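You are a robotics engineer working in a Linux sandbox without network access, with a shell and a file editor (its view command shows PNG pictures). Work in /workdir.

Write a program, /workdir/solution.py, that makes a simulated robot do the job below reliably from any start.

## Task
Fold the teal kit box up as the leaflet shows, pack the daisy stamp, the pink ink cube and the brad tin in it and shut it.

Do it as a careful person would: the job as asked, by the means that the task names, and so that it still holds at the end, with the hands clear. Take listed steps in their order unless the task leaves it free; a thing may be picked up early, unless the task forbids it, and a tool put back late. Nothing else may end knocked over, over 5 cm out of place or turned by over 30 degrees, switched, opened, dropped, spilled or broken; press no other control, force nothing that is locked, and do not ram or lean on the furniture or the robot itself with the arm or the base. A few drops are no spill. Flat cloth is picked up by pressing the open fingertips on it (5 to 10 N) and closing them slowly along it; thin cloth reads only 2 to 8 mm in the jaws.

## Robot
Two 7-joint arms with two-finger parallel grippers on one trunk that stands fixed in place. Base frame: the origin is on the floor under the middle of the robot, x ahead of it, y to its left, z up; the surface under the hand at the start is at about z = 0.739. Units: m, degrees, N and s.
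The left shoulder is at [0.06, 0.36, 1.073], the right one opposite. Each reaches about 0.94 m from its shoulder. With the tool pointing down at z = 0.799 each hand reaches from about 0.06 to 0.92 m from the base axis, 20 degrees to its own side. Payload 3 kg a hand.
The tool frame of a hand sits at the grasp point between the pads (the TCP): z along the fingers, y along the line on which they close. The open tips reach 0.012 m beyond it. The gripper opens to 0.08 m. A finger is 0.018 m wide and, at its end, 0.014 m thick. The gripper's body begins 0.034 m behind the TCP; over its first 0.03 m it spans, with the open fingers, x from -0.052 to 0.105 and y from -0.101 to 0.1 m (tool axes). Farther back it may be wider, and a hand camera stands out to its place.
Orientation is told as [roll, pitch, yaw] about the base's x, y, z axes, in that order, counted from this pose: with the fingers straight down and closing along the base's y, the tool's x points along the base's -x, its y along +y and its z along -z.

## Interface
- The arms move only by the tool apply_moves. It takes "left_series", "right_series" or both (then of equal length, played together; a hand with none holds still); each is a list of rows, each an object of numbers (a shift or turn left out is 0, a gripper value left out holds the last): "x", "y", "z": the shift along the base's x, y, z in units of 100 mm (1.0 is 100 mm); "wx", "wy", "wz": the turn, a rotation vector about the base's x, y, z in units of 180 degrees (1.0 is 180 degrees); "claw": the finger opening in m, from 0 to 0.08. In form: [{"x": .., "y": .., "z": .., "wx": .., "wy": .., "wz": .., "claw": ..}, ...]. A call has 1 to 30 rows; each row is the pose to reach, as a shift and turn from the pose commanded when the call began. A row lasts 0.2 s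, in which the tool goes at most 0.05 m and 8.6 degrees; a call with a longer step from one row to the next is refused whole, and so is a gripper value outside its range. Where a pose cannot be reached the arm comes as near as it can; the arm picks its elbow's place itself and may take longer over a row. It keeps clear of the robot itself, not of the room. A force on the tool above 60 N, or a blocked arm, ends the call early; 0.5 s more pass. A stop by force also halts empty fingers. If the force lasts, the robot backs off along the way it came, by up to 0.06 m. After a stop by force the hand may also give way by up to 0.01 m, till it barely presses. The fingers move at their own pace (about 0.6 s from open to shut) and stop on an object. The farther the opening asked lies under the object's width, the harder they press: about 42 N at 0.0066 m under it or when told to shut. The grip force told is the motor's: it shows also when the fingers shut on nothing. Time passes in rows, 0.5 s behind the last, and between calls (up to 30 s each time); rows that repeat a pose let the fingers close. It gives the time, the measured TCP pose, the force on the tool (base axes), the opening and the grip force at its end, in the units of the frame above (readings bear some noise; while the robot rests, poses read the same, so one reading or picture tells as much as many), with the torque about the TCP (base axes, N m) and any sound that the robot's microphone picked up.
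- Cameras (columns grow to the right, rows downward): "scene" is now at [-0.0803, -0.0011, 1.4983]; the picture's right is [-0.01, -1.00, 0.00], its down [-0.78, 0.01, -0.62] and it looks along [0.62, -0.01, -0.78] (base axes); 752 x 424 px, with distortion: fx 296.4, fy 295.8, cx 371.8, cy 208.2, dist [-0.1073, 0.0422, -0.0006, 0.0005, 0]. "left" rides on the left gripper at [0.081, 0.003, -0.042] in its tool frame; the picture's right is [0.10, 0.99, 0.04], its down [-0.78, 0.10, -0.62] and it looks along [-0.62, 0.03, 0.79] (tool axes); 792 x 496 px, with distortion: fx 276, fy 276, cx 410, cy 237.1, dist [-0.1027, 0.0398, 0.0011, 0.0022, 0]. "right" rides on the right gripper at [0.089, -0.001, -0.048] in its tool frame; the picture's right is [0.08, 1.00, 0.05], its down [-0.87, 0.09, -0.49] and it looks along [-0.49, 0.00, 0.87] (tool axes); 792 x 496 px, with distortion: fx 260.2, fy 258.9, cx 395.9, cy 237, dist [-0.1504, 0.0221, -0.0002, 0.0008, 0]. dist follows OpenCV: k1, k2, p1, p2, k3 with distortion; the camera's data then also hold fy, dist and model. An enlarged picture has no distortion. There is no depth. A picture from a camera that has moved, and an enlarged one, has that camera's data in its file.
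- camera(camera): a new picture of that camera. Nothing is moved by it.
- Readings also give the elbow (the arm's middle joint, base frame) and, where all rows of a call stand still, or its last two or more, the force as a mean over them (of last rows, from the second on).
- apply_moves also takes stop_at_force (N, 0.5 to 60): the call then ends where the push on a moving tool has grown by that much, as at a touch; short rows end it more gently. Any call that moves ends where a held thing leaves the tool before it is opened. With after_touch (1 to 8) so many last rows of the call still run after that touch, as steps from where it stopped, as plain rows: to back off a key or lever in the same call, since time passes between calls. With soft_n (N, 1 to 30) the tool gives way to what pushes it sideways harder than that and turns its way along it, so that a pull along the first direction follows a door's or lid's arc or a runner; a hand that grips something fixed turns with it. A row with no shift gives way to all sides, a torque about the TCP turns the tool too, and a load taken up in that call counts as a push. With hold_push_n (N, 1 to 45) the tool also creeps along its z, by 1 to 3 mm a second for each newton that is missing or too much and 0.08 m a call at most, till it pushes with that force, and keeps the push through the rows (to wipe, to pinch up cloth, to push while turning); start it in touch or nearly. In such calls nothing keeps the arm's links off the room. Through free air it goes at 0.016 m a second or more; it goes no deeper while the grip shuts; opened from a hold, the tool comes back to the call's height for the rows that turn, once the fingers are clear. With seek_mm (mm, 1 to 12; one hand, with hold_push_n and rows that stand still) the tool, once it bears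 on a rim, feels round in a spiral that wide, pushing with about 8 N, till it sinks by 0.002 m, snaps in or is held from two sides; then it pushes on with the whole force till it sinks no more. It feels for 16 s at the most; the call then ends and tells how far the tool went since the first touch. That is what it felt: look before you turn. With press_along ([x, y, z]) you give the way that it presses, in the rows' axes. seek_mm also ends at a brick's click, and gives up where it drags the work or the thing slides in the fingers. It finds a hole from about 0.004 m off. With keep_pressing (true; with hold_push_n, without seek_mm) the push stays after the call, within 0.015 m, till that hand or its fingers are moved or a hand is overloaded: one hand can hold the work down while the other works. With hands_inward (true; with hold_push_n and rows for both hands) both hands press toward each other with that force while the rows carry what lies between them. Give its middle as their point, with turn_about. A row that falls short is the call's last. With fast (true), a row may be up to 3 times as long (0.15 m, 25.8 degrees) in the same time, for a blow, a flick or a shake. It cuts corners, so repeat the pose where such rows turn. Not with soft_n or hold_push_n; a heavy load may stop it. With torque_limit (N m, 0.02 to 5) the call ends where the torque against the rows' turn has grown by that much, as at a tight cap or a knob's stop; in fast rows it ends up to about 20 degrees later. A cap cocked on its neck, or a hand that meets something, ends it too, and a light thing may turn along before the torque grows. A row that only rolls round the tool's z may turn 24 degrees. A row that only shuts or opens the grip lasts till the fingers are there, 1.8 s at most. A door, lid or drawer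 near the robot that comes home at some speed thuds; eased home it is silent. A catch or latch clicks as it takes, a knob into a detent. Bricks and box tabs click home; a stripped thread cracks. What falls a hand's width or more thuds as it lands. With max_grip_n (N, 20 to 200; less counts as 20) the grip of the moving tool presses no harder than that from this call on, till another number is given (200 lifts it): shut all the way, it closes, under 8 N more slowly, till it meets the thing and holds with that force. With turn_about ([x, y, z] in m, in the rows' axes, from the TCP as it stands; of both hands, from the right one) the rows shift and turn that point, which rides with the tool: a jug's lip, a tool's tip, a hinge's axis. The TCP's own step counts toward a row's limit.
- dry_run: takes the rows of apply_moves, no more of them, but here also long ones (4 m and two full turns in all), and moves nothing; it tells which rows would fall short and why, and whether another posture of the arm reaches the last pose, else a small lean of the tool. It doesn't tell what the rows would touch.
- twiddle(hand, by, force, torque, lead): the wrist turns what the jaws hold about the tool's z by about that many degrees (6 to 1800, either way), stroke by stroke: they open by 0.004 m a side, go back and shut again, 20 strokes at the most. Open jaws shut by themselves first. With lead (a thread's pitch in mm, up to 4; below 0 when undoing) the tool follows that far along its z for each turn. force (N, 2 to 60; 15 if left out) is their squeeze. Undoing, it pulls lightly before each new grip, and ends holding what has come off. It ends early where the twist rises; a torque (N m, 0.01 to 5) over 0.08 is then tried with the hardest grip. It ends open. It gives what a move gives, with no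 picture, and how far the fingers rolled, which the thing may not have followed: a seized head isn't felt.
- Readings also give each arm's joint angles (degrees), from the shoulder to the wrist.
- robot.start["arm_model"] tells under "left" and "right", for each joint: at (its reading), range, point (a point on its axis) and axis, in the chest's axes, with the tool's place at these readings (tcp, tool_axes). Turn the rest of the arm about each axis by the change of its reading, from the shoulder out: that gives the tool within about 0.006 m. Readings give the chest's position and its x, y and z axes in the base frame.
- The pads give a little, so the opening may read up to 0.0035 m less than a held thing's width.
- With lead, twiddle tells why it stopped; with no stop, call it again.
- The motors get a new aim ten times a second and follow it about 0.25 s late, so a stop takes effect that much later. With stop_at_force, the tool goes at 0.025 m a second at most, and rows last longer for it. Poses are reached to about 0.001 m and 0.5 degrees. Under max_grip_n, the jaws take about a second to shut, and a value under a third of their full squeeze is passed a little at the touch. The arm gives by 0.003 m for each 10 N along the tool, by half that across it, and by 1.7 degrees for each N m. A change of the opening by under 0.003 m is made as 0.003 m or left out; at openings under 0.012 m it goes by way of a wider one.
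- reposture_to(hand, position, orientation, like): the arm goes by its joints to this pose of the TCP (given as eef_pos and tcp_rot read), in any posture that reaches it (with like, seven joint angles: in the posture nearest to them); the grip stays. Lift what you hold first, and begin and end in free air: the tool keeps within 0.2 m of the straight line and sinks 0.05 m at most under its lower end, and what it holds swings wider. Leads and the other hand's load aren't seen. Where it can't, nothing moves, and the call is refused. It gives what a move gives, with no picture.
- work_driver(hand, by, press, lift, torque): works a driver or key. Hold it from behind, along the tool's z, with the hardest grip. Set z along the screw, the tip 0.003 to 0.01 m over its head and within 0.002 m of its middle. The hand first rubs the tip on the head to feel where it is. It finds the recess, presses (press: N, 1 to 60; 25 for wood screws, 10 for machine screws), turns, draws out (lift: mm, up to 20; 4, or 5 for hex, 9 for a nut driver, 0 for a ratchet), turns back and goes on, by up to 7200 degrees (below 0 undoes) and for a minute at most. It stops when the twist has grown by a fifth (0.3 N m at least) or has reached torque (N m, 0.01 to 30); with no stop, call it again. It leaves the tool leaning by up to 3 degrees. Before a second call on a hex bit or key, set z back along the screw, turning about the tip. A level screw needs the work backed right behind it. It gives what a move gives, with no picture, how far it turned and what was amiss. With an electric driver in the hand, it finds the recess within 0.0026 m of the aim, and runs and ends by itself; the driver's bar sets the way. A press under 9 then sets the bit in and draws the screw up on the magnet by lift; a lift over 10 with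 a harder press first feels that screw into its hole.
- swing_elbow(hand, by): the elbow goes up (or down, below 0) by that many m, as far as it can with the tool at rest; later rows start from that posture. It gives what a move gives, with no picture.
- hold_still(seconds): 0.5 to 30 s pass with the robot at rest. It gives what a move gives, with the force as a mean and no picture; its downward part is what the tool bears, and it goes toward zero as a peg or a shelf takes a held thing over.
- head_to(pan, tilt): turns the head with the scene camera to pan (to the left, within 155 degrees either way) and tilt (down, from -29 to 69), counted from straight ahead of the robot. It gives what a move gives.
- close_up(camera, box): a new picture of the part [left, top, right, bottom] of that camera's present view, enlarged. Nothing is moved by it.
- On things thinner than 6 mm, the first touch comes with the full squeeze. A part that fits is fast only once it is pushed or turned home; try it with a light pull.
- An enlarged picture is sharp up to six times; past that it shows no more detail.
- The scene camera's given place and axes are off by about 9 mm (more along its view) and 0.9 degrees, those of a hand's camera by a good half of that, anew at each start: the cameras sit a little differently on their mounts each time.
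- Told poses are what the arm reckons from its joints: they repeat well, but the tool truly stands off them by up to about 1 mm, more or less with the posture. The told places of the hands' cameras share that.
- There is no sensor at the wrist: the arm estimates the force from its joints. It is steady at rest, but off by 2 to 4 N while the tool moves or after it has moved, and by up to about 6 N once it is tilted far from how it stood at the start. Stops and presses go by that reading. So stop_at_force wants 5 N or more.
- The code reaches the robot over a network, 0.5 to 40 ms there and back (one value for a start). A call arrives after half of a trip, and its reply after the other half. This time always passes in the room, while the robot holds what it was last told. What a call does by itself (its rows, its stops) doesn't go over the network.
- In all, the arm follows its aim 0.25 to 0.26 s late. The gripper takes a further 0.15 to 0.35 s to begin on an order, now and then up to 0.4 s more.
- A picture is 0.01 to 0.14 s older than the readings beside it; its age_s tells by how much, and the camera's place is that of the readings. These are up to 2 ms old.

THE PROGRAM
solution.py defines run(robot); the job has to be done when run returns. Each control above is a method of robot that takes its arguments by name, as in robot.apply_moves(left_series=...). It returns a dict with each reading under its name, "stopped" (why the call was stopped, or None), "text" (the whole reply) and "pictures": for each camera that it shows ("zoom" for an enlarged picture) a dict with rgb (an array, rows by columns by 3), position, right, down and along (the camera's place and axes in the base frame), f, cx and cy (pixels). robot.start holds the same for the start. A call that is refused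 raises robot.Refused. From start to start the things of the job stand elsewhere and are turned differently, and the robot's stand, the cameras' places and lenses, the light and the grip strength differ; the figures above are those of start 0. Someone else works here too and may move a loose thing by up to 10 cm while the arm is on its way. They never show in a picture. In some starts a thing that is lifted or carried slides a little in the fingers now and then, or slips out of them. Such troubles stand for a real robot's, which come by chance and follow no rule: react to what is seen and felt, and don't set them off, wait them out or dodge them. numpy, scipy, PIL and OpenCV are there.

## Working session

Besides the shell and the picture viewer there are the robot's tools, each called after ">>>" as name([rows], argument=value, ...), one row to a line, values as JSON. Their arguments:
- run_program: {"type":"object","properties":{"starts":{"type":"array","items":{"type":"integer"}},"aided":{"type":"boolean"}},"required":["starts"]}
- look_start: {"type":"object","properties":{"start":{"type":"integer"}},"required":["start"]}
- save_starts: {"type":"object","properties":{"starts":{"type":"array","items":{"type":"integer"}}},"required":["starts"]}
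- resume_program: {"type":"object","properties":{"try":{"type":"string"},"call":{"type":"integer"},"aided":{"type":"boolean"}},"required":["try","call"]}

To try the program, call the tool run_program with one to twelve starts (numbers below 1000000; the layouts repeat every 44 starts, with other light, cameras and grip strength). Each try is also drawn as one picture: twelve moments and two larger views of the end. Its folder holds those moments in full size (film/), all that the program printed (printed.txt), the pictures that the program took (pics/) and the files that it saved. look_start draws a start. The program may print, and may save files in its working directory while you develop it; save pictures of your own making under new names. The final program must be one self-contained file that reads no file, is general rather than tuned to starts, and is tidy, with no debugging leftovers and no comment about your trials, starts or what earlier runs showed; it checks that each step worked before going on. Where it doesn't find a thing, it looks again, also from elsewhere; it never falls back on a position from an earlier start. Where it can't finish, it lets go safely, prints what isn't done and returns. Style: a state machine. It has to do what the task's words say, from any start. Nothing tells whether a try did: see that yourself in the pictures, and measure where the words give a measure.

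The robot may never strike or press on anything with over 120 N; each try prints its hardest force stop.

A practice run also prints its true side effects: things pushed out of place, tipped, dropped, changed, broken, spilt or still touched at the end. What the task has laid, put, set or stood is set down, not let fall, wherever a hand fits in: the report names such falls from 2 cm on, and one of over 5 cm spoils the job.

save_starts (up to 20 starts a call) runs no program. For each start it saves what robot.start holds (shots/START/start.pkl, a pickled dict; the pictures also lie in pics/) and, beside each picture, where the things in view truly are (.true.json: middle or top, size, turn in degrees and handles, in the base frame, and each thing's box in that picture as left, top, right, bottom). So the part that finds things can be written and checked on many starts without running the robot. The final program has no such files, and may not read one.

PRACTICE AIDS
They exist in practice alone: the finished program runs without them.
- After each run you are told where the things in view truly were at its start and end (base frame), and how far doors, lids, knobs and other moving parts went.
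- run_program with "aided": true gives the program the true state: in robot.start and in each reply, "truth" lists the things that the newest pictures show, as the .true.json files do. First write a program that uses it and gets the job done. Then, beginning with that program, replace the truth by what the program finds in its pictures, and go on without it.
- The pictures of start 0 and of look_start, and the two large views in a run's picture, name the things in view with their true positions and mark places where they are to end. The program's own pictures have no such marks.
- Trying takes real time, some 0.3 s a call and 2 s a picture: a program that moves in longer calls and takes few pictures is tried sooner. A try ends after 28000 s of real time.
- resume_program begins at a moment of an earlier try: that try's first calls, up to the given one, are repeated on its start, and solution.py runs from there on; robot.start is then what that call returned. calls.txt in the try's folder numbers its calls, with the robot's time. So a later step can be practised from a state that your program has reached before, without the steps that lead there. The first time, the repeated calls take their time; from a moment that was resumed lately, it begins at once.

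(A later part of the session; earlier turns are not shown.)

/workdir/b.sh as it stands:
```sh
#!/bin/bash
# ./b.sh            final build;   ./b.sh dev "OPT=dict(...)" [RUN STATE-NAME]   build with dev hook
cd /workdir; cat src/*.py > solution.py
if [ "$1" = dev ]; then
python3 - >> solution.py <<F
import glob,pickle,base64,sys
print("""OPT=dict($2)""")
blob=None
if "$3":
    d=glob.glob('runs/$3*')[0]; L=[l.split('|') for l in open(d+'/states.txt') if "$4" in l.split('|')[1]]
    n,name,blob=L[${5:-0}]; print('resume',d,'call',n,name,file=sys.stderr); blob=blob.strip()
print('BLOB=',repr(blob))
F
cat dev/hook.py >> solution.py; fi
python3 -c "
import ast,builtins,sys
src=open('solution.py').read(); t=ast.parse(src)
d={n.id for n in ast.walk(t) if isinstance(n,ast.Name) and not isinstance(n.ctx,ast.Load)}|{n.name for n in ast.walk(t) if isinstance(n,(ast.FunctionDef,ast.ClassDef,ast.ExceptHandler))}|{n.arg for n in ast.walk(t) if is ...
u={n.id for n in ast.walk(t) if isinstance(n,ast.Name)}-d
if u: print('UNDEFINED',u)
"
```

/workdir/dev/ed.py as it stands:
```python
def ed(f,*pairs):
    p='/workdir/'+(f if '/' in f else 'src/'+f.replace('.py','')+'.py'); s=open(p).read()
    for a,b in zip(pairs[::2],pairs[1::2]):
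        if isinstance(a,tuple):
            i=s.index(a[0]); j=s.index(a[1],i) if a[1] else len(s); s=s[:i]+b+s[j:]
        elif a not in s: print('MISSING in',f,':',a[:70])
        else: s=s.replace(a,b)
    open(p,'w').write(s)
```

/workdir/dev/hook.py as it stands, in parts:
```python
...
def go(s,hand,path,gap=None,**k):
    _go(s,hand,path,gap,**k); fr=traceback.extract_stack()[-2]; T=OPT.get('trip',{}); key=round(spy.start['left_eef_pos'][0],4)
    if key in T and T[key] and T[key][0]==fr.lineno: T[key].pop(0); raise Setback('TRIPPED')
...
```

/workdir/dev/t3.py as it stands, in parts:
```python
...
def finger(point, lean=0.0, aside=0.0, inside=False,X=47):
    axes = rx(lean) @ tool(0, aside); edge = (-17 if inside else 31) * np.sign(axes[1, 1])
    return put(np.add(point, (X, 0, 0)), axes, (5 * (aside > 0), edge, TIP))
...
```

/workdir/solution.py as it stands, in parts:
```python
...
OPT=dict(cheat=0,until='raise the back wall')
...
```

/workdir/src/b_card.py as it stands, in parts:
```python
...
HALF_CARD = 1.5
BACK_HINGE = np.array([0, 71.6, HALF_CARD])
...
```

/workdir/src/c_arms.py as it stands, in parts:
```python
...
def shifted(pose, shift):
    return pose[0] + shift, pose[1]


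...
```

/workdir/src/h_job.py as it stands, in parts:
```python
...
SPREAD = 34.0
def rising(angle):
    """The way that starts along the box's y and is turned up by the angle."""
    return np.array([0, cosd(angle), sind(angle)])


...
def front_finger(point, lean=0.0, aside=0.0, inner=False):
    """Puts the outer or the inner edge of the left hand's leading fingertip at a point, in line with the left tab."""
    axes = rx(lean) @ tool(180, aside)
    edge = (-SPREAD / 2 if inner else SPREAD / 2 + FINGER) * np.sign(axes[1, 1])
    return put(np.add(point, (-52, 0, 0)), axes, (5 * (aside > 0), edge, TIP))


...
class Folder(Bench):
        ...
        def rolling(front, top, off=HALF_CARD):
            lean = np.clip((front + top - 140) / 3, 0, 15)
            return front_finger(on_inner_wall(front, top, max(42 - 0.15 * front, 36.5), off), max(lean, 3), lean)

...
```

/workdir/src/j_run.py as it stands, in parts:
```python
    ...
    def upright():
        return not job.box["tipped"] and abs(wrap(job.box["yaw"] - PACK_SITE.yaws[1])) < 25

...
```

View /tmp/ends.png

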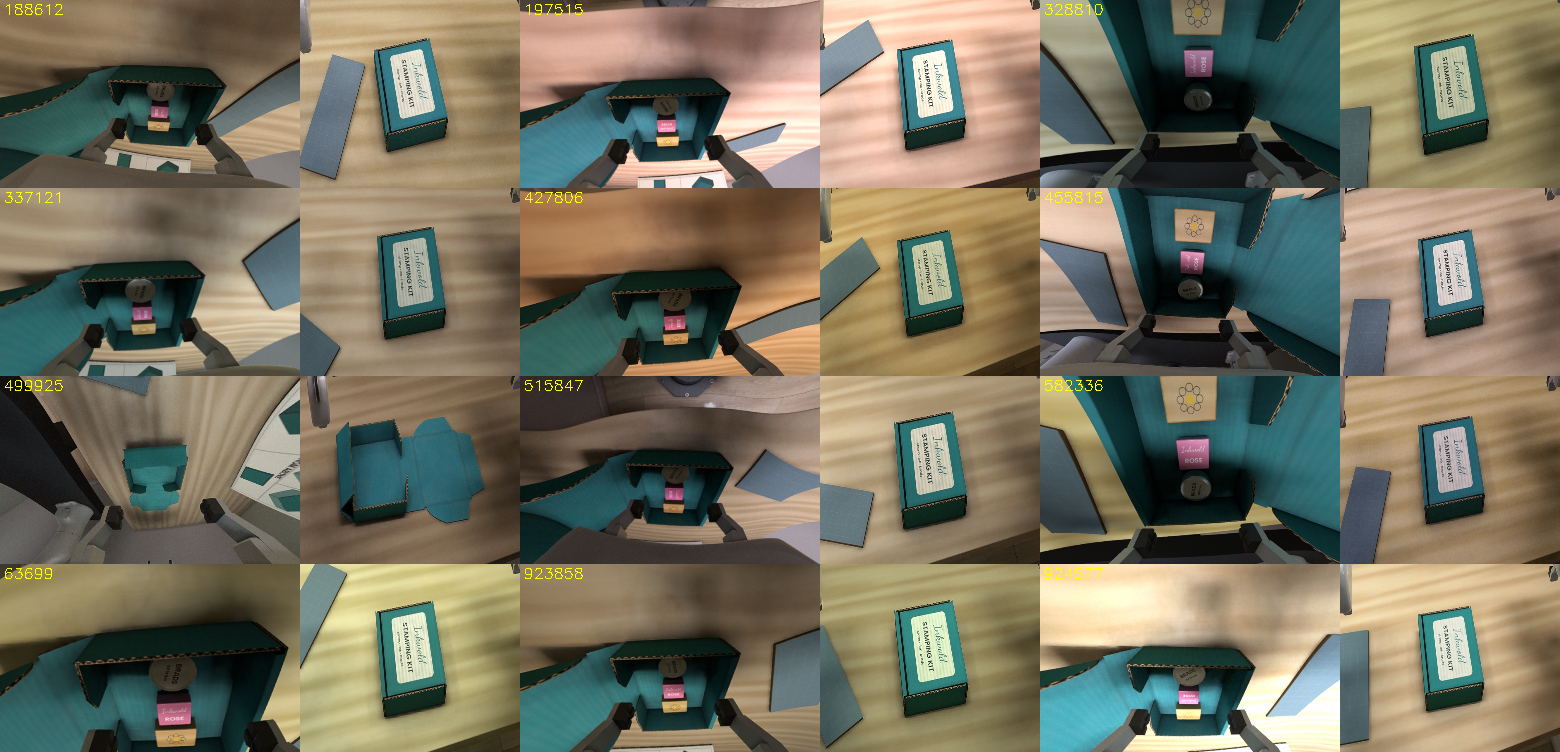

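>>> run_program(starts=[499925], aided=true)

```text
start 499925: the program ran to its end; ended at 867 s after 489 calls; force stops 5, the hardest at 67 N; side effects: none; picture: runs/076_start499925/film.png
truly, at the start (base frame, m): teal kit box middle [0.428, -0.018, 0.732], turned -102.0 degrees; daisy stamp middle [0.324, 0.237, 0.746], turned 71.0 degrees; teal kit box inside top [0.43, -0.019, 0.734], turned -102.0 degrees; pink ink cube middle [0.397, 0.221, 0.746], turned 31.0 degrees; brad tin middle [0.479, 0.178, 0.746], turned 108.0 degrees; teal kit box lid middle [0.611, -0.058, 0.732], turned to 0.0 degrees (shut 90.0, open 0.0); teal kit box back wall middle [0.522, -0.039, 0.732], turned to -0.0 degrees (shut 90.0, open 0.0); teal kit box left lid wing middle [0.636, 0.039, 0.732], turned to 0.0 degrees (shut 90.0, open 0.0); teal kit box lid flap middle [0.696, -0.076, 0.732], turned to 0.0 degrees (shut 90.0, open 0.0); teal kit box left back ear middle [0.545, 0.07, 0.732], turned to 0.0 degrees (shut 90.0, open 0.0); teal kit box right lid wing middle [0.593, -0.157, 0.732], turned to 0.0 degrees (shut 90.0, open 0.0); teal kit box right back ear middle [0.498, -0.147, 0.732], turned to 0.0 degrees (shut 90.0, open 0.0); teal kit box left side middle [0.452, 0.09, 0.732], turned to -0.0 degrees (shut 90.0, open 0.0); teal kit box right side middle [0.405, -0.127, 0.732], turned to 0.0 degrees (shut 90.0, open 0.0); teal kit box front wall middle [0.334, 0.002, 0.732], turned to -0.0 degrees (shut 90.0, open 0.0); kit box leaflet middle [0.937, -0.045, 0.863], turned -83.0 degrees
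truly, at the end (base frame, m): teal kit box middle [0.474, -0.09, 0.732], turned -90.0 degrees; daisy stamp middle [0.324, 0.237, 0.746], turned 71.0 degrees; teal kit box inside top [0.476, -0.09, 0.734], turned -90.0 degrees; pink ink cube middle [0.397, 0.221, 0.746], turned 31.0 degrees; brad tin middle [0.479, 0.178, 0.746], turned 108.0 degrees; teal kit box right side middle [0.473, -0.18, 0.757], turned to 80.9 degrees (shut 90.0, open 0.0); kit goods board middle [0.398, 0.201, 0.734], turned 68.0 degrees; teal kit box right back ear middle [0.547, -0.154, 0.761], turned to 78.2 degrees (shut 90.0, open 0.0); teal kit box right front ear middle [0.403, -0.151, 0.761], turned to 85.8 degrees (shut 90.0, open 0.0); teal kit box right lid wing middle [0.664, -0.192, 0.732], turned to -0.0 degrees (shut 90.0, open 0.0); teal kit box inner wall middle [0.392, -0.089, 0.794], turned to 18.9 degrees (shut 90.0, open 0.0); teal kit box wall top middle [0.374, -0.089, 0.774], turned to 63.8 degrees (shut 90.0, open 0.0)
truly, parts that move: teal kit box lid turns from 90 (shut) to 0 (open) degrees: 0 at the start, 0 to 1.5 on the way, 0 at the end; teal kit box back wall turns from 90 (shut) to 0 (open) degrees: -0 at the start, -2.1 to 2.5 on the way, -0 at the end; teal kit box left lid wing turns from 90 (shut) to 0 (open) degrees: 0 at the start, 0 to 0.2 on the way, 0.1 at the end; teal kit box lid flap turns from 90 (shut) to 0 (open) degrees: 0 at the start, 0 to 0 on the way, 0 at the end; teal kit box left back ear turns from 90 (shut) to 0 (open) degrees: 0 at the start, -4.5 to 146.3 on the way, 87.2 at the end; teal kit box right lid wing turns from 90 (shut) to 0 (open) degrees: 0 at the start, 0 to 0.4 on the way, -0 at the end; teal kit box right back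 ear turns from 90 (shut) to 0 (open) degrees: 0 at the start, -5.4 to 146.6 on the way, 78.2 at the end; teal kit box left side turns from 90 (shut) to 0 (open) degrees: -0 at the start, -0 to 136.7 on the way, 80.4 at the end
Setback in the state act: the tabs did not click into their slots
Setback in the state act: stopped in row 10 (left hand): the force on the tool passed its limit at 67 N (the readings are from after the stop); the commanded pose is now the measured one
Setback in the state act: stopped in row 11 (left hand): the force on the tool passed its limit at 65 N (the readings are from after the stop); the commanded pose is now the measured one
Setback in the state act: stopped in row 11 (left hand): the force on the tool passed its limit at 65 N (the readings are from after the stop); the commanded pose is now the measured one
Setback in the state act: stopped in row 10 (left hand): the force on the tool passed its limit at 65 N (the readings are from after the stop); the commanded pose is now the measured one
Setback in the state act: stopped in row 11 (left hand): the force on the tool passed its limit at 66 N (the readings are from after the stop); the commanded pose is now the measured one
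Not done: lock the front wall, raise the back wall, fold the left wing, fold the right wing, fold the flap, set the tray upright, pack the daisy stamp, pack the pink ink cube, pack the brad tin, shut the lid.
```

```bash
cd /workdir; sed -n '/left ears/,$p' runs/076_start499925/log.txt | cut -c1-140 | head -24; n=$(grep -n "== lock" runs/076_start499925/trace.txt | head -1 | cut -d: -f1); sed -n "$n,\$p" runs/076_start499925/trace.txt | grep -v "survey" | head -66 | cut -c1-135
```

```text
#135 234s == turn the left ears in
#172 survey (475,-87,-91) err(-0.3,-1.3,-0.2) LS=82/81 LFE=88/86 LBE=87/86
#172 311s == turn the right ears in
#208 survey (476,-87,-91) err(-0.4,-0.9,-0.0) RS=81/81 RFE=86/86 RBE=87/87
#208 389s == lift the front edge
#228 survey (490,-90,-180) err(1.2,-1.0,-0.1)
#256 survey (491,-90,-180) err(0.8,-1.2,0.2) FW=-1/-1 WT=9/8
#256 466s == lift the front edge
#284 survey (491,-90,-180) err(0.8,-1.3,0.2) FW=-1/0 WT=16/13
#284 513s == lock the front wall
#314 SETBACK the tabs did not click into their slots ['lock_front:1394']
#324 survey (493,-110,-181) err(1.2,-1.2,0.4) RBE=88/87 LBE=87/86 FW=51/53 WT=93/54 IW=0/57
#324 584s == lock the front wall
#337 SETBACK stopped in row 10 (left hand): the force on the tool passed its limit at 67 N (the readings are from after the stop); the comma
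#348 survey (495,-111,-182) err(1.4,-1.7,-0.4) RBE=88/87 LBE=87/86 FW=50/52 WT=82/64 IW=0/18
#348 626s == lock the front wall
#361 SETBACK stopped in row 11 (left hand): the force on the tool passed its limit at 65 N (the readings are from after the stop); the comma
#372 survey (497,-111,-182) err(1.6,-1.6,0.6) RBE=86/85 LBE=85/84 FW=50/52 WT=83/64 IW=0/18
#372 667s == lock the front wall
#385 SETBACK stopped in row 11 (left hand): the force on the tool passed its limit at 65 N (the readings are from after the stop); the comma
#396 survey (498,-110,-182) err(1.8,-1.3,-0.4) RBE=84/82 LBE=81/80 FW=50/52 WT=82/64 IW=0/18
#396 707s == lock the front wall
#409 SETBACK stopped in row 10 (left hand): the force on the tool passed its limit at 65 N (the readings are from after the stop); the comma
#420 survey (500,-110,-182) err(1.4,-0.8,0.6) RBE=81/79 LBE=80/78 FW=50/52 WT=83/64 IW=0/19
== lock the front wall
285 lock_f:1361 repo L(-51.5,-273.8,214.9)F(-0,-0,-1)g80 |    
286 lock_f:1361  L(-51.3,-219.2,86.6)F(0,-0,-1)g34 |    
287 lock_f:1362 hold L(-51.5,-219.0,86.6)F(-0,-1,-1)g34 |    
#288 glance  err(0.8,-1.3,0.2)
289 lock_f:1363 repo R(0.1,128.8,215.2)F(-0,-0,-1)g80 |    
290 lock_f:1363  R(0.2,73.9,141.5)F(1,0,-1)g80 |    
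291 lock_f:1363  R(-0.3,74.1,63.5)F(0,-1,4)g80 |    
292 lock_f:1363 P R(-1.2,73.4,60.6)F(2,-0,19)g77 | RS=84   
293 lock_f:1364 P R(-1.3,73.0,54.7)F(4,-0,28)g67 | RS=91 LS=89   
294 lock_f:1366  L(-51.4,-206.6,17.1)F(3,-8,-1)g33 |    
295 lock_f:1367  L(-51.5,-74.3,91.6)F(-2,-4,2)g33 | RFE=90 LFE=90 FW=90 WT=34 IW=12 box(1,0,0)  
296 lock_f:1371  L(-50.1,-62.6,59.8)F(-1,-2,6)g34 | WT=81   
297 lock_f:1372  L(-50.5,-60.7,33.9)F(2,-4,8)g34 | WT=99 IW=37   
298 lock_f:1373  R(-1.8,128.3,214.5)F(1,-2,-2)g72 | WT=97 IW=43 box(1,2,0)  
299 lock_f:1374  L(-49.4,-56.5,30.0)F(0,-2,2)g34 | IW=46 box(-1,0,0)  
300 lock_f:1375  L(-50.0,-61.1,30.0)F(-1,1,-0)g26 | IW=55 box(-2,-1,0)  
301 lock_f:1376  L(-50.6,-61.5,25.1)F(-0,-3,8)g25 | IW=59   
302 lock_f:1378  L(-50.8,-64.4,24.6)F(-2,3,5)g22 | RS=89 WT=91 IW=70 box(-2,-2,-1)  
303 lock_f:1379  L(-50.8,-64.5,24.6)F(-2,2,6)g22 |    
304 lock_f:1388  L(-50.6,-64.2,24.9)F(-1,0,1)g25 | FW=88 WT=88 box(-2,-3,0)  
305 lock_f:1378  L(-51.0,-64.7,24.4)F(3,-4,22)g20 | FW=90 WT=83 IW=80 box(-2,-2,-1)  
306 lock_f:1379  L(-51.0,-64.7,24.4)F(4,-4,23)g20 |    
307 lock_f:1388  L(-51.1,-64.9,24.1)F(1,-0,1)g24 | FW=88 WT=81 box(-2,-3,-1)  
308 lock_f:1378  L(-49.3,-65.7,21.8)F(-0,-1,-1)g19 | IW=88 box(-1,-2,0) t1  
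309 lock_f:1379  L(-49.4,-65.6,21.8)F(-1,-1,-1)g19 |    
310 lock_f:1388  L(-49.4,-65.6,22.0)F(-1,-1,-0)g23 | IW=82 box(-1,-3,0)  
311 lock_f:1378  L(-50.3,-66.5,21.9)F(4,-7,17)g12 | FW=90 WT=69 IW=106 box(-2,0,0)  
312 lock_f:1379  L(-50.3,-66.5,21.9)F(4,-7,16)g12 |    
313 lock_f:1388  L(-50.5,-66.7,21.9)F(-1,-1,-0)g24 | IW=108 box(-2,2,0)  
314 lock_f:1393  L(-50.3,-49.8,37.2)F(-1,-2,-1)g60 | RS=84 LS=84 RFE=85 LFE=86 FW=57 WT=54 IW=57 box(-1,16,-1) t2  
315   L(-49.8,-50.2,87.4)F(-1,-1,-0)g60 | FW=53 box(-1,19,-1)  
316   L(-49.6,-105.0,214.5)F(-0,-1,-2)g60 |    
== lock the front wall
325 lock_f:1361 repo L(-50.1,-273.7,215.0)F(1,-2,-1)g80 |  box(1,-1,0)  
326 lock_f:1361  L(-52.2,-220.1,87.8)F(-0,-1,-1)g34 |    
327 lock_f:1362 hold L(-52.1,-219.8,87.7)F(-0,-1,-1)g34 |    
#328 glance  err(1.2,-1.2,0.4)
329 lock_f:1363 repo R(-1.4,128.4,214.7)F(-0,-1,-0)g80 |    
330 lock_f:1363  R(0.5,73.5,141.6)F(-0,1,0)g80 |    
331 lock_f:1363  R(0.1,73.7,63.0)F(2,1,2)g80 |    
332 lock_f:1363 P R(-0.8,73.4,59.8)F(3,0,18)g77 | RS=86   
333 lock_f:1364 P R(-0.5,72.7,55.0)F(6,2,28)g69 | RS=92 LS=91 RFE=89 LFE=88 FW=51   
334 lock_f:1369  L(-47.6,-105.8,84.5)F(1,-1,-0)g34 |  box(0,-1,0)  
335 lock_f:1370  L(-51.0,-68.8,66.0)F(10,-19,32)g36 | LFE=90 FW=66 WT=108 IW=-5   
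336 lock_f:1371  L(-51.2,-68.3,66.0)F(9,-18,32)g36 |    
337 lock_f:1372  L(-52.2,-63.9,68.5)F(4,-3,7)g34 | LS=89 LFE=88 FW=68 WT=91 IW=14 box(-1,-1,-1) stopped in row 10 (left hand): the forc
338   L(-58.5,-68.0,113.2)F(2,-1,-1)g34 | LFE=86 FW=52 WT=64 IW=18   
339   R(-1.9,77.9,102.8)F(-0,-1,-2)g72 | RS=81 LS=81 RFE=86   
340   L(-57.2,-123.9,215.3)F(1,0,-1)g34 R(-3.4,133.0,215.4)F(-1,-1,-1)g72 |    
== lock the front wall
349 lock_f:1361 repo L(-50.6,-274.1,214.2)F(1,-0,-1)g80 |  box(1,-2,0)  
350 lock_f:1361  L(-52.3,-219.1,86.9)F(1,-2,0)g34 |    
351 lock_f:1362 hold L(-52.3,-219.1,86.8)F(2,-2,0)g34 |    
#352 glance  err(1.4,-1.7,-0.4)
353 lock_f:1363 repo R(-1.8,128.6,214.7)F(-0,1,-1)g80 |    
354 lock_f:1363  R(0.1,73.8,141.8)F(1,1,-1)g80 |    
355 lock_f:1363  R(0.2,73.3,63.2)F(-0,1,5)g79 |    
356 lock_f:1363 P R(-0.9,73.2,60.5)F(2,0,19)g77 | RS=85 LS=83   
357 lock_f:1364 P R(-1.3,73.0,54.8)F(6,-0,27)g67 | RS=92 LS=89 RFE=89   
358 lock_f:1369  L(-47.1,-113.1,89.7)F(0,-1,0)g34 |    
359 lock_f:1370  L(-50.6,-63.0,68.8)F(7,-6,22)g33 | LFE=89 LBE=85 FW=82 WT=87   
360 lock_f:1371  L(-50.8,-62.6,68.9)F(8,-6,23)g33 |  box(0,-2,0)  
361 lock_f:1372  L(-52.7,-56.9,71.1)F(-0,-2,6)g34 | RS=90 LS=87 RBE=85 FW=77 WT=82  stopped in row 11 (left hand): the force on the too
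362   L(-57.9,-62.8,116.4)F(-1,-0,-3)g31 | RFE=87 LFE=86 FW=52 WT=64   
363   R(-2.6,78.5,103.0)F(-1,1,-1)g72 | RS=81 LS=81 box(0,-2,1)  
```

```bash
cd /workdir && cat > /tmp/s.py <<'E'
import glob,re,collections
# state after the key calls of the first lock attempt in every aided run
rows=[]
for f in sorted(glob.glob('runs/06[05]*/trace.txt')+glob.glob('runs/07[26]*/trace.txt')):
    S={}; out=[]; on=False; k=0; bx=''
    for l in open(f):
        if l.startswith('== lock'):
            if on: break
            on=True; continue
        if on and l.startswith('=='): break
        S.update(re.findall(r'([A-Z]+)=(-?\d+)',l))
        m=re.search(r'box(\(.*?\))',l)
        if m: bx=m[1]
        m=re.match(r'\d+ lock_f:\d+ (P?) ?L\((.*?),(.*?),(.*?)\)F\((.*?)\)g(\d+)',l)
        if on and m and float(m[4])<36 and float(m[3])>-80:
            out.append(f"{m[1]}z{float(m[4]):.0f}g{m[6]}:{S.get('WT')}/{S.get('IW')}"+('*' if 'click' in l else '')+(bx if len(out)==3 else ''))
    print(f[5:8],f[14:20],' '.join(out[:1]+out[3:6]),len(out))
E
python3 /tmp/s.py; sed -n 1,60p src/b_card.py
```

```text
060 137298 z35g34:98/38 z26g26:98/58(-2,-1,1) z25g16:75/94 z25g16:75/94 15
060 226605 z35g34:98/38 z27g25:98/58(-3,0,0) z27g19:84/80 z27g18:81/83 15
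060 335512 z35g34:97/37 z27g25:97/58(-2,0,0) z26g20:86/77 z26g20:86/77 15
060 387340 z34g34:98/38 z25g26:98/58(-2,-1,0) z25g17:78/90 z25g17:78/90 14
060 413030 z34g34:98/39 z26g25:98/59(-1,-1,0) z25g19:80/85 z25g18:80/87 15
060 448184 z33g35:98/38 z25g25:98/59(-3,-1,0) z24g9:73/108 z24g9:73/108 12
060 483840 z34g34:93/44 z26g26:97/58(-3,-1,-1) z25g9:72/108 z25g9:72/108 12
060 63773/ z35g35:99/36 z25g26:99/58(-1,0,-1) z25g17:78/90 z25g9:73/107 12
060 678011 z33g34:97/41 z31g25:97/56(-2,-1,0) z26g25:97/59 z26g18:80/86 16
060 701505 z32g33:98/42 z26g25:98/59(-3,0,0) z25g25:98/59 z24g9:73/107 13
060 837675 z35g34:98/37 z28g25:98/58(-3,0,0) z26g25:98/58 z26g9:72/108 13
060 964370 z35g34:97/39 z27g26:97/57(-2,-2,0) z26g22:92/68 z26g22:92/68 22
065 251076 z33g34:65/75 z30g25:72/83(-4,2,0) z24g25:77/83 z24g9:71/109 14
065 321509 z34g35:98/39 z24g26:98/59(-2,-2,0) z25g18:79/87 z25g17:77/91 15
065 41/tra z34g34:98/40 z27g25:98/58(-2,-1,0) z27g25:98/58 z26g21:88/74 17
065 419229 z34g35:95/41 z30g25:98/56(-2,-1,0) z25g25:98/59 z25g17:78/90 14
065 420857 z35g34:98/37 z25g26:98/59(-3,-1,0) z25g22:92/68 z25g22:92/68 18
065 602401 z33g34:75/64 z24g25:95/65(-3,0,0) z24g9:72/108 z24g9:72/108 12
065 643246 z34g34:98/38 z26g25:98/58(-4,-1,0) z26g21:90/72 z26g21:90/72 15
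065 644206 z33g35:94/43 z27g25:97/59(-3,1,0) z23g25:97/62 z24g9:73/107 13
065 665371 z33g34:90/49 z30g25:96/58(-3,0,-1) z24g25:96/62 z24g9:74/106 13
065 745800 z35g35:97/38 z30g25:97/56(-1,-1,0) z30g25:97/56 z26g25:97/59 14
065 766708  0
065 799185 z34g35:98/38 z25g26:98/59(-2,-1,0) z25g18:80/85 z25g18:80/85 15
072 146684 z33g34:97/40 z29g26:97/58(-4,1,0) z27g22:93/68 z24g24:96/64 14
072 181259 z34g35:92/45 z26g26:98/58(0,-1,0) z25g19:81/84 z25g19:81/84 16
072 227645 z34g33:86/54 z26g24:96/62(-3,1,0) z25g12:69/105 z25g9:72/108 12
072 284909 z33g34:98/40 z25g26:98/59(-2,-1,-1) z25g20:83/81 z25g20:83/83 16
072 368319 z33g34:98/39 z26g25:98/59(-3,0,0) z26g25:98/59 z26g18:81/84 15
072 413225 z36g34:94/42 z31g25:98/55(-3,0,0) z28g25:98/58 z27g17:77/90 16
072 719565 z35g34:97/38 z30g25:97/56(-3,0,0) z26g25:97/59 z25g16:75/94 14
072 745206 z33g36:94/44 z25g25:97/61(-4,1,0) z24g9:73/107 z24g9:73/107 12
072 785817 z33g34:92/45 z26g25:97/59(-3,-1,0) z26g25:97/59 z26g18:78/88 14
072 796392 z33g35:98/38 z24g26:98/59(-4,0,0) z24g18:79/88 z24g17:79/88 15
072 828134 z34g35:98/38 z29g25:96/59(-3,1,0) z24g24:96/62 z24g9:73/107 13
072 964370 z35g34:97/39 z26g25:97/58(-2,0,0) z26g22:93/67 z26g22:93/67 16
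076 499925 z34g34:99/37 z25g25:97/59(-2,-1,0) z25g22:91/70 z25g22:91/70 16
# ---------------------------------------------------------------------------------------------- the card

Panel = namedtuple("Panel", "parent hinge axis outline cut")
HALF_CARD = 1.5
BACK_HINGE = np.array([0, 71.6, HALF_CARD])
WALL, LID = 48.9, 133.0
FRONT_Y, RIM = -68.3, 52.0


def cutting_pattern():
    """The panels as the blank lies flat; cut lists the edges that show the brown core of the card."""
    panels = {
        "floor": Panel(None, None, None, mirrored([(86.5, -71.6), (86.5, 71.6)]), ()),
        "front": Panel("floor", (0, -71.6), (-1, 0), mirrored([(86.4, -120.7), (86.4, -71.6)]), ()),
        "top": Panel("front", (0, -120.7), (-1, 0), mirrored([(84.4, -127.4), (84.4, -120.7)]), ()),
        "inner": Panel("top", (0, -127.4), (-1, 0), mirrored([(81.8, -175), (84.2, -127.4)]), ()),
        "back": Panel("floor", (0, 71.6), (1, 0), mirrored([(86.4, 71.6), (86.4, 120.5)]), ()),
        "lid": Panel("back", (0, 120.5), (1, 0), mirrored([(82, 120.5), (82, 253.5)]), ()),
        "flap": Panel("lid", (0, 253.5), (1, 0), mirrored([(76.8, 253.5), (64.5, 293.3)]), (1,)),
    }
    wing = [(81.8, 127), (95.5, 132.2), (106, 142.7), (122.2, 171), (122.2, 229.8), (81.8, 247)]
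    ear = [(89.8, 68.2), (133.2, 68.2), (133.2, 105), (122.4, 124.6), (89.8, 124.6)]
    side = [(86.5, -68.2), (135.5, -68.2), (135.5, 68.2), (86.5, 68.2)]
    tab = [(30, -175), (33.3, -178), (63.5, -178), (67, -175)]
    for hand, s in SIDE.items():
        panels[f"{hand} side"] = Panel("floor", (s * 86.5, 0), (0, -s), np.multiply(side, (s, 1)), (1,))
        panels[f"{hand} wing"] = Panel("lid", (s * 81.8, 0), (0, -s), np.multiply(wing, (s, 1)), (3,))
        panels[f"{hand} tab"] = Panel("inner", (0, -175), (-1, 0), np.multiply(tab, (s, 1)), ())
        for end, e in (("front", -1), ("back", 1)):
            panels[f"{hand} {end} ear"] = Panel(f"{hand} side", (0, e * 68.2), (e, 0), np.multiply(ear, (s, e)), (1,))
    return {name: panel._replace(outline=np.c_[panel.outline, np.zeros(len(panel.outline))])
            for name, panel in panels.items()}


PANELS = cutting_pattern()
FRONT_EARS, BACK_EARS = ("left front ear", "right front ear"), ("left back ear", "right back ear")
REAR = ("back", "lid")


def flat_blank(x, y, z, yaw):
    """A state of the box: its place, whether the tray is tipped back onto the lid, and each crease's angle."""
    return {"x": x, "y": y, "z": z, "yaw": yaw, "tipped": False, **dict.fromkeys(PANELS, 0.0)}


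def box_frame(box):
    return np.array([box["x"], box["y"], box["z"]]), rz(box["yaw"])


def compose(outer, inner):
    return outer[0] + outer[1] @ inner[0], outer[1] @ inner[1]


def pivot(point, matrix):
    """The motion that turns by the matrix about the point."""
    return point - matrix @ point, matrix


def panel_frames(box):
    floor = compose(box_frame(box), pivot(BACK_HINGE, rx(-box["back"] * box["tipped"])))
    frames = {"floor": compose(floor, (HALF_CARD * UP, np.eye(3)))}
```

```bash
cd /workdir && cat > /tmp/e.py <<'E'
from ed import ed
ed('b_card','''BACK_HINGE = np.array([0, 71.6, HALF_CARD])
''','''FRONT_HINGE, BACK_HINGE = np.array([[0, -71.6, HALF_CARD], [0, 71.6, HALF_CARD]])
''')
ed('h_job',
'''    """Puts the outer or the inner edge of the left hand's leading fingertip at a point, in line with the left tab."""
''','''    """Puts the forward edge of the left hand's leading or rear fingertip at a point, in line with the left tab."""
''',
'aside=0.0, inner=False):','aside=0.0, rear=False):',
'(-SPREAD / 2 if inner else','(-SPREAD / 2 if rear else',
'15, 15, inner=True)','15, 15, rear=True)',
'''    return (np.array([0, -71.6, HALF_CARD]) + 49.1''','''    return (FRONT_HINGE + 49.1''',
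'''        Meanwhile the right hand bears on the back ears and draws them together, which brings the sides upright.
''','''        Meanwhile the right hand bears on the back ears and draws them together, which brings the sides upright.
        A wall that is rolled already is raised by the rear finger. Each pinch takes the tabs nearer to the slots.
''',
'''        if self.locked:
            self.arms.clicks = self.box["inner"] = 0
''','''        def raising(front):
            return front_finger(FRONT_HINGE + 42 * rising(180 - front) + 2 * rising(270 - front), 35, 15, rear=True)

        if self.locked:
            self.arms.clicks = self.box["inner"] = 0
''',
'''        if start < 25:
            self.go("left", [front_finger((0, *yz)) for yz in ((-188, 25), (-188, 8), (-185, 5), (-174, 5))], step=25)
            self.go("left", [rolling(a, max(min(25, 2 * a), 5 + a / 2)) for a in np.linspace(4, 90, 20)])
        else:
            self.go("left", [rolling(start, rolled, off) for off in (40, 15)], step=25)
            self.go("left", [rolling(a, max(rolled, 5 + a / 2)) for a in np.linspace(start, 90, 12)])
        self.go("left", [rolling(90, max(a, rolled)) for a in range(55, 96, 5)])
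''','''        if start < 25:
            self.go("left", [front_finger((0, *yz)) for yz in ((-188, 25), (-188, 8), (-185, 5), (-174, 5))], step=25)
            self.go("left", [rolling(a, max(min(25, 2 * a), 5 + a / 2)) for a in np.linspace(4, 90, 20)])
        elif rolled < 75:
            self.go("left", [rolling(start, rolled, off) for off in (40, 15)], step=25)
            self.go("left", [rolling(a, max(rolled, 5 + a / 2)) for a in np.linspace(start, 90, 12)])
        else:
            self.go("left", [shifted(raising(start), (0, -30, 5)), *map(raising, np.linspace(start, 90, 12))], step=8)
        if rolled < 75:
            self.go("left", [rolling(90, max(a, rolled)) for a in range(55, 96, 5)])
''',
'''        for height in (10, 3, 10, 3):
''','''        for height in (10, 3) * 6:
''')
E
cd dev && PYTHONPATH=. python3 /tmp/e.py; cd ..; ./b.sh dev "cheat=0,strict=1,until='raise the back wall'" 076_start499925 "lock the" 1
```

```text
resume runs/076_start499925 call 324 lock the front wall
```

>>> resume_program(try="076_start499925", call=324, aided=true)

```text
start 499925: the program ran to its end; ended at 600 s after 13 calls; force stops 0; side effects: none; picture: runs/077_start499925/film.png
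truly, at the start (base frame, m): teal kit box middle [0.428, -0.018, 0.732], turned -102.0 degrees; daisy stamp middle [0.324, 0.237, 0.746], turned 71.0 degrees; teal kit box inside top [0.43, -0.019, 0.734], turned -102.0 degrees; pink ink cube middle [0.397, 0.221, 0.746], turned 31.0 degrees; brad tin middle [0.479, 0.178, 0.746], turned 108.0 degrees; teal kit box lid middle [0.611, -0.058, 0.732], turned to 0.0 degrees (shut 90.0, open 0.0); teal kit box back wall middle [0.522, -0.039, 0.732], turned to -0.0 degrees (shut 90.0, open 0.0); teal kit box left lid wing middle [0.636, 0.039, 0.732], turned to 0.0 degrees (shut 90.0, open 0.0); teal kit box lid flap middle [0.696, -0.076, 0.732], turned to 0.0 degrees (shut 90.0, open 0.0); teal kit box left back ear middle [0.545, 0.07, 0.732], turned to 0.0 degrees (shut 90.0, open 0.0); teal kit box right lid wing middle [0.593, -0.157, 0.732], turned to 0.0 degrees (shut 90.0, open 0.0); teal kit box right back ear middle [0.498, -0.147, 0.732], turned to 0.0 degrees (shut 90.0, open 0.0); teal kit box left side middle [0.452, 0.09, 0.732], turned to -0.0 degrees (shut 90.0, open 0.0); teal kit box right side middle [0.405, -0.127, 0.732], turned to 0.0 degrees (shut 90.0, open 0.0); teal kit box front wall middle [0.334, 0.002, 0.732], turned to -0.0 degrees (shut 90.0, open 0.0); kit box leaflet middle [0.937, -0.045, 0.863], turned -83.0 degrees
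truly, at the end (base frame, m): teal kit box middle [0.494, -0.092, 0.732], turned 179.0 degrees; daisy stamp middle [0.324, 0.237, 0.746], turned 71.0 degrees; teal kit box inside top [0.494, -0.094, 0.734], turned 179.0 degrees; pink ink cube middle [0.397, 0.221, 0.746], turned 31.0 degrees; brad tin middle [0.479, 0.178, 0.746], turned 108.0 degrees; teal kit box inner wall middle [0.496, 0.054, 0.752], turned to -0.3 degrees (shut 90.0, open 0.0); teal kit box wall top middle [0.495, 0.031, 0.736], turned to 32.5 degrees (shut 90.0, open 0.0); teal kit box front wall middle [0.495, 0.004, 0.733], turned to 2.4 degrees (shut 90.0, open 0.0); teal kit box left front ear middle [0.556, -0.023, 0.761], turned to 86.9 degrees (shut 90.0, open 0.0); kit goods board middle [0.398, 0.201, 0.734], turned 68.0 degrees; teal kit box right front ear middle [0.433, -0.021, 0.761], turned to 85.2 degrees (shut 90.0, open 0.0); teal kit box left side middle [0.584, -0.093, 0.757], turned to 81.1 degrees (shut 90.0, open 0.0); teal kit box right side middle [0.404, -0.091, 0.757], turned to 81.3 degrees (shut 90.0, open 0.0); teal kit box lid flap middle [0.49, -0.366, 0.732], turned to 0.0 degrees (shut 90.0, open 0.0); teal kit box left back ear middle [0.556, -0.163, 0.761], turned to 86.0 degrees (shut 90.0, open 0.0); teal kit box right back ear middle [0.43, -0.162, 0.761], turned to 85.1 degrees (shut 90.0, open 0.0)
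truly, parts that move: teal kit box lid turns from 90 (shut) to 0 (open) degrees: 0 at the start, 0 to 1.6 on the way, 0.1 at the end; teal kit box back wall turns from 90 (shut) to 0 (open) degrees: -0 at the start, -2.1 to 5.1 on the way, -0.1 at the end; teal kit box left lid wing turns from 90 (shut) to 0 (open) degrees: 0 at the start, 0 to 0.2 on the way, 0.1 at the end; teal kit box lid flap turns from 90 (shut) to 0 (open) degrees: 0 at the start, 0 to 0 on the way, 0 at the end; teal kit box left back ear turns from 90 (shut) to 0 (open) degrees: 0 at the start, -4.5 to 146.3 on the way, 86 at the end; teal kit box right lid wing turns from 90 (shut) to 0 (open) degrees: 0 at the start, 0 to 1.6 on the way, 0.1 at the end; teal kit box right back ear turns from 90 (shut) to 0 (open) degrees: 0 at the start, -5.7 to 149.5 on the way, 85.1 at the end; teal kit box left side turns from 90 (shut) to 0 (open) degrees: -0 at the start, -0 to 136.7 on the way, 81.1 at the end
```

```bash
cd /workdir && cat runs/077*/log.txt | cut -c1-160; grep "lock_f" runs/077*/trace.txt | tail -n +9 | cut -c1-135
```

```text
#325 586s == find the box
#333 survey (495,-94,-181) err(1.2,-1.5,-0.2) FW=51/2 WT=93/32
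#333 593s == lock the front wall
#337 SETBACK the box seems to have been moved ['lock_front:1366', 'glance:1753', 'glance:1086']
#337 END 600s RS=81 LS=81 RFE=85 LFE=87 RBE=85 LBE=86 FW=2 WT=32 IW=-0 BW=-0 LID=0 RW=0 LW=0 FL=0
```

```bash
cd /workdir; diff -r bak/src074 src; sed -n '320,326p' runs/076_start499925/calls.txt; grep -n 'astride(-66, height)' solution.py; ls runs | tail -4
```

```text
diff -r bak/src074/b_card.py src/b_card.py
5c5
< BACK_HINGE = np.array([0, 71.6, HALF_CARD])
---
> FRONT_HINGE, BACK_HINGE = np.array([[0, -71.6, HALF_CARD], [0, 71.6, HALF_CARD]])
diff -r bak/src074/h_job.py src/h_job.py
25,26c25,26
< def front_finger(point, lean=0.0, aside=0.0, inner=False):
<     """Puts the outer or the inner edge of the left hand's leading fingertip at a point, in line with the left tab."""
---
> def front_finger(point, lean=0.0, aside=0.0, rear=False):
>     """Puts the forward edge of the left hand's leading or rear fingertip at a point, in line with the left tab."""
28c28
<     edge = (-SPREAD / 2 if inner else SPREAD / 2 + FINGER) * np.sign(axes[1, 1])
---
>     edge = (-SPREAD / 2 if rear else SPREAD / 2 + FINGER) * np.sign(axes[1, 1])
34c34
<     return (np.array([0, -71.6, HALF_CARD]) + 49.1 * rising(180 - front) + 6.7 * rising(180 - front - top / 2)
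---
>     return (FRONT_HINGE + 49.1 * rising(180 - front) + 6.7 * rising(180 - front - top / 2)
169a170
>         A wall that is rolled already is raised by the rear finger. Each pinch takes the tabs nearer to the slots.
177a179,181
>         def raising(front):
>             return front_finger(FRONT_HINGE + 42 * rising(180 - front) + 2 * rising(270 - front), 35, 15, rear=True)
> 
183c187
<         inside = [front_finger((0, -74, height), 15, 15, inner=True) for height in (36, 14)]
---
>         inside = [front_finger((0, -74, height), 15, 15, rear=True) for height in (36, 14)]
191c195
<         else:
---
>         elif rolled < 75:
194c198,201
<         self.go("left", [rolling(90, max(a, rolled)) for a in range(55, 96, 5)])
---
>         else:
>             self.go("left", [shifted(raising(start), (0, -30, 5)), *map(raising, np.linspace(start, 90, 12))], step=8)
>         if rolled < 75:
>             self.go("left", [rolling(90, max(a, rolled)) for a in range(55, 96, 5)])
200c207
<         for height in (10, 3, 10, 3):
---
>         for height in (10, 3) * 6:
320 582.9 s hold_still
321 582.9 s close_up
322 583.0 s camera
323 583.0 s camera
324 584.3 s apply_moves
325 588.6 s reposture_to
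326 590.7 s apply_moves
1385:            self.go("left", astride(-66, height), 0, step=1)
075_start923858
075_start924577
076_start499925
077_start499925
```

```bash
cd /workdir && ./b.sh dev "cheat=0,until='raise the back wall'" && cat >> solution.py <<'E'

class Always(dict):
    def __contains__(s,k): s.setdefault(k,[1385]); return True
OPT['trip']=Always()
E
```

```text
(no output)
```

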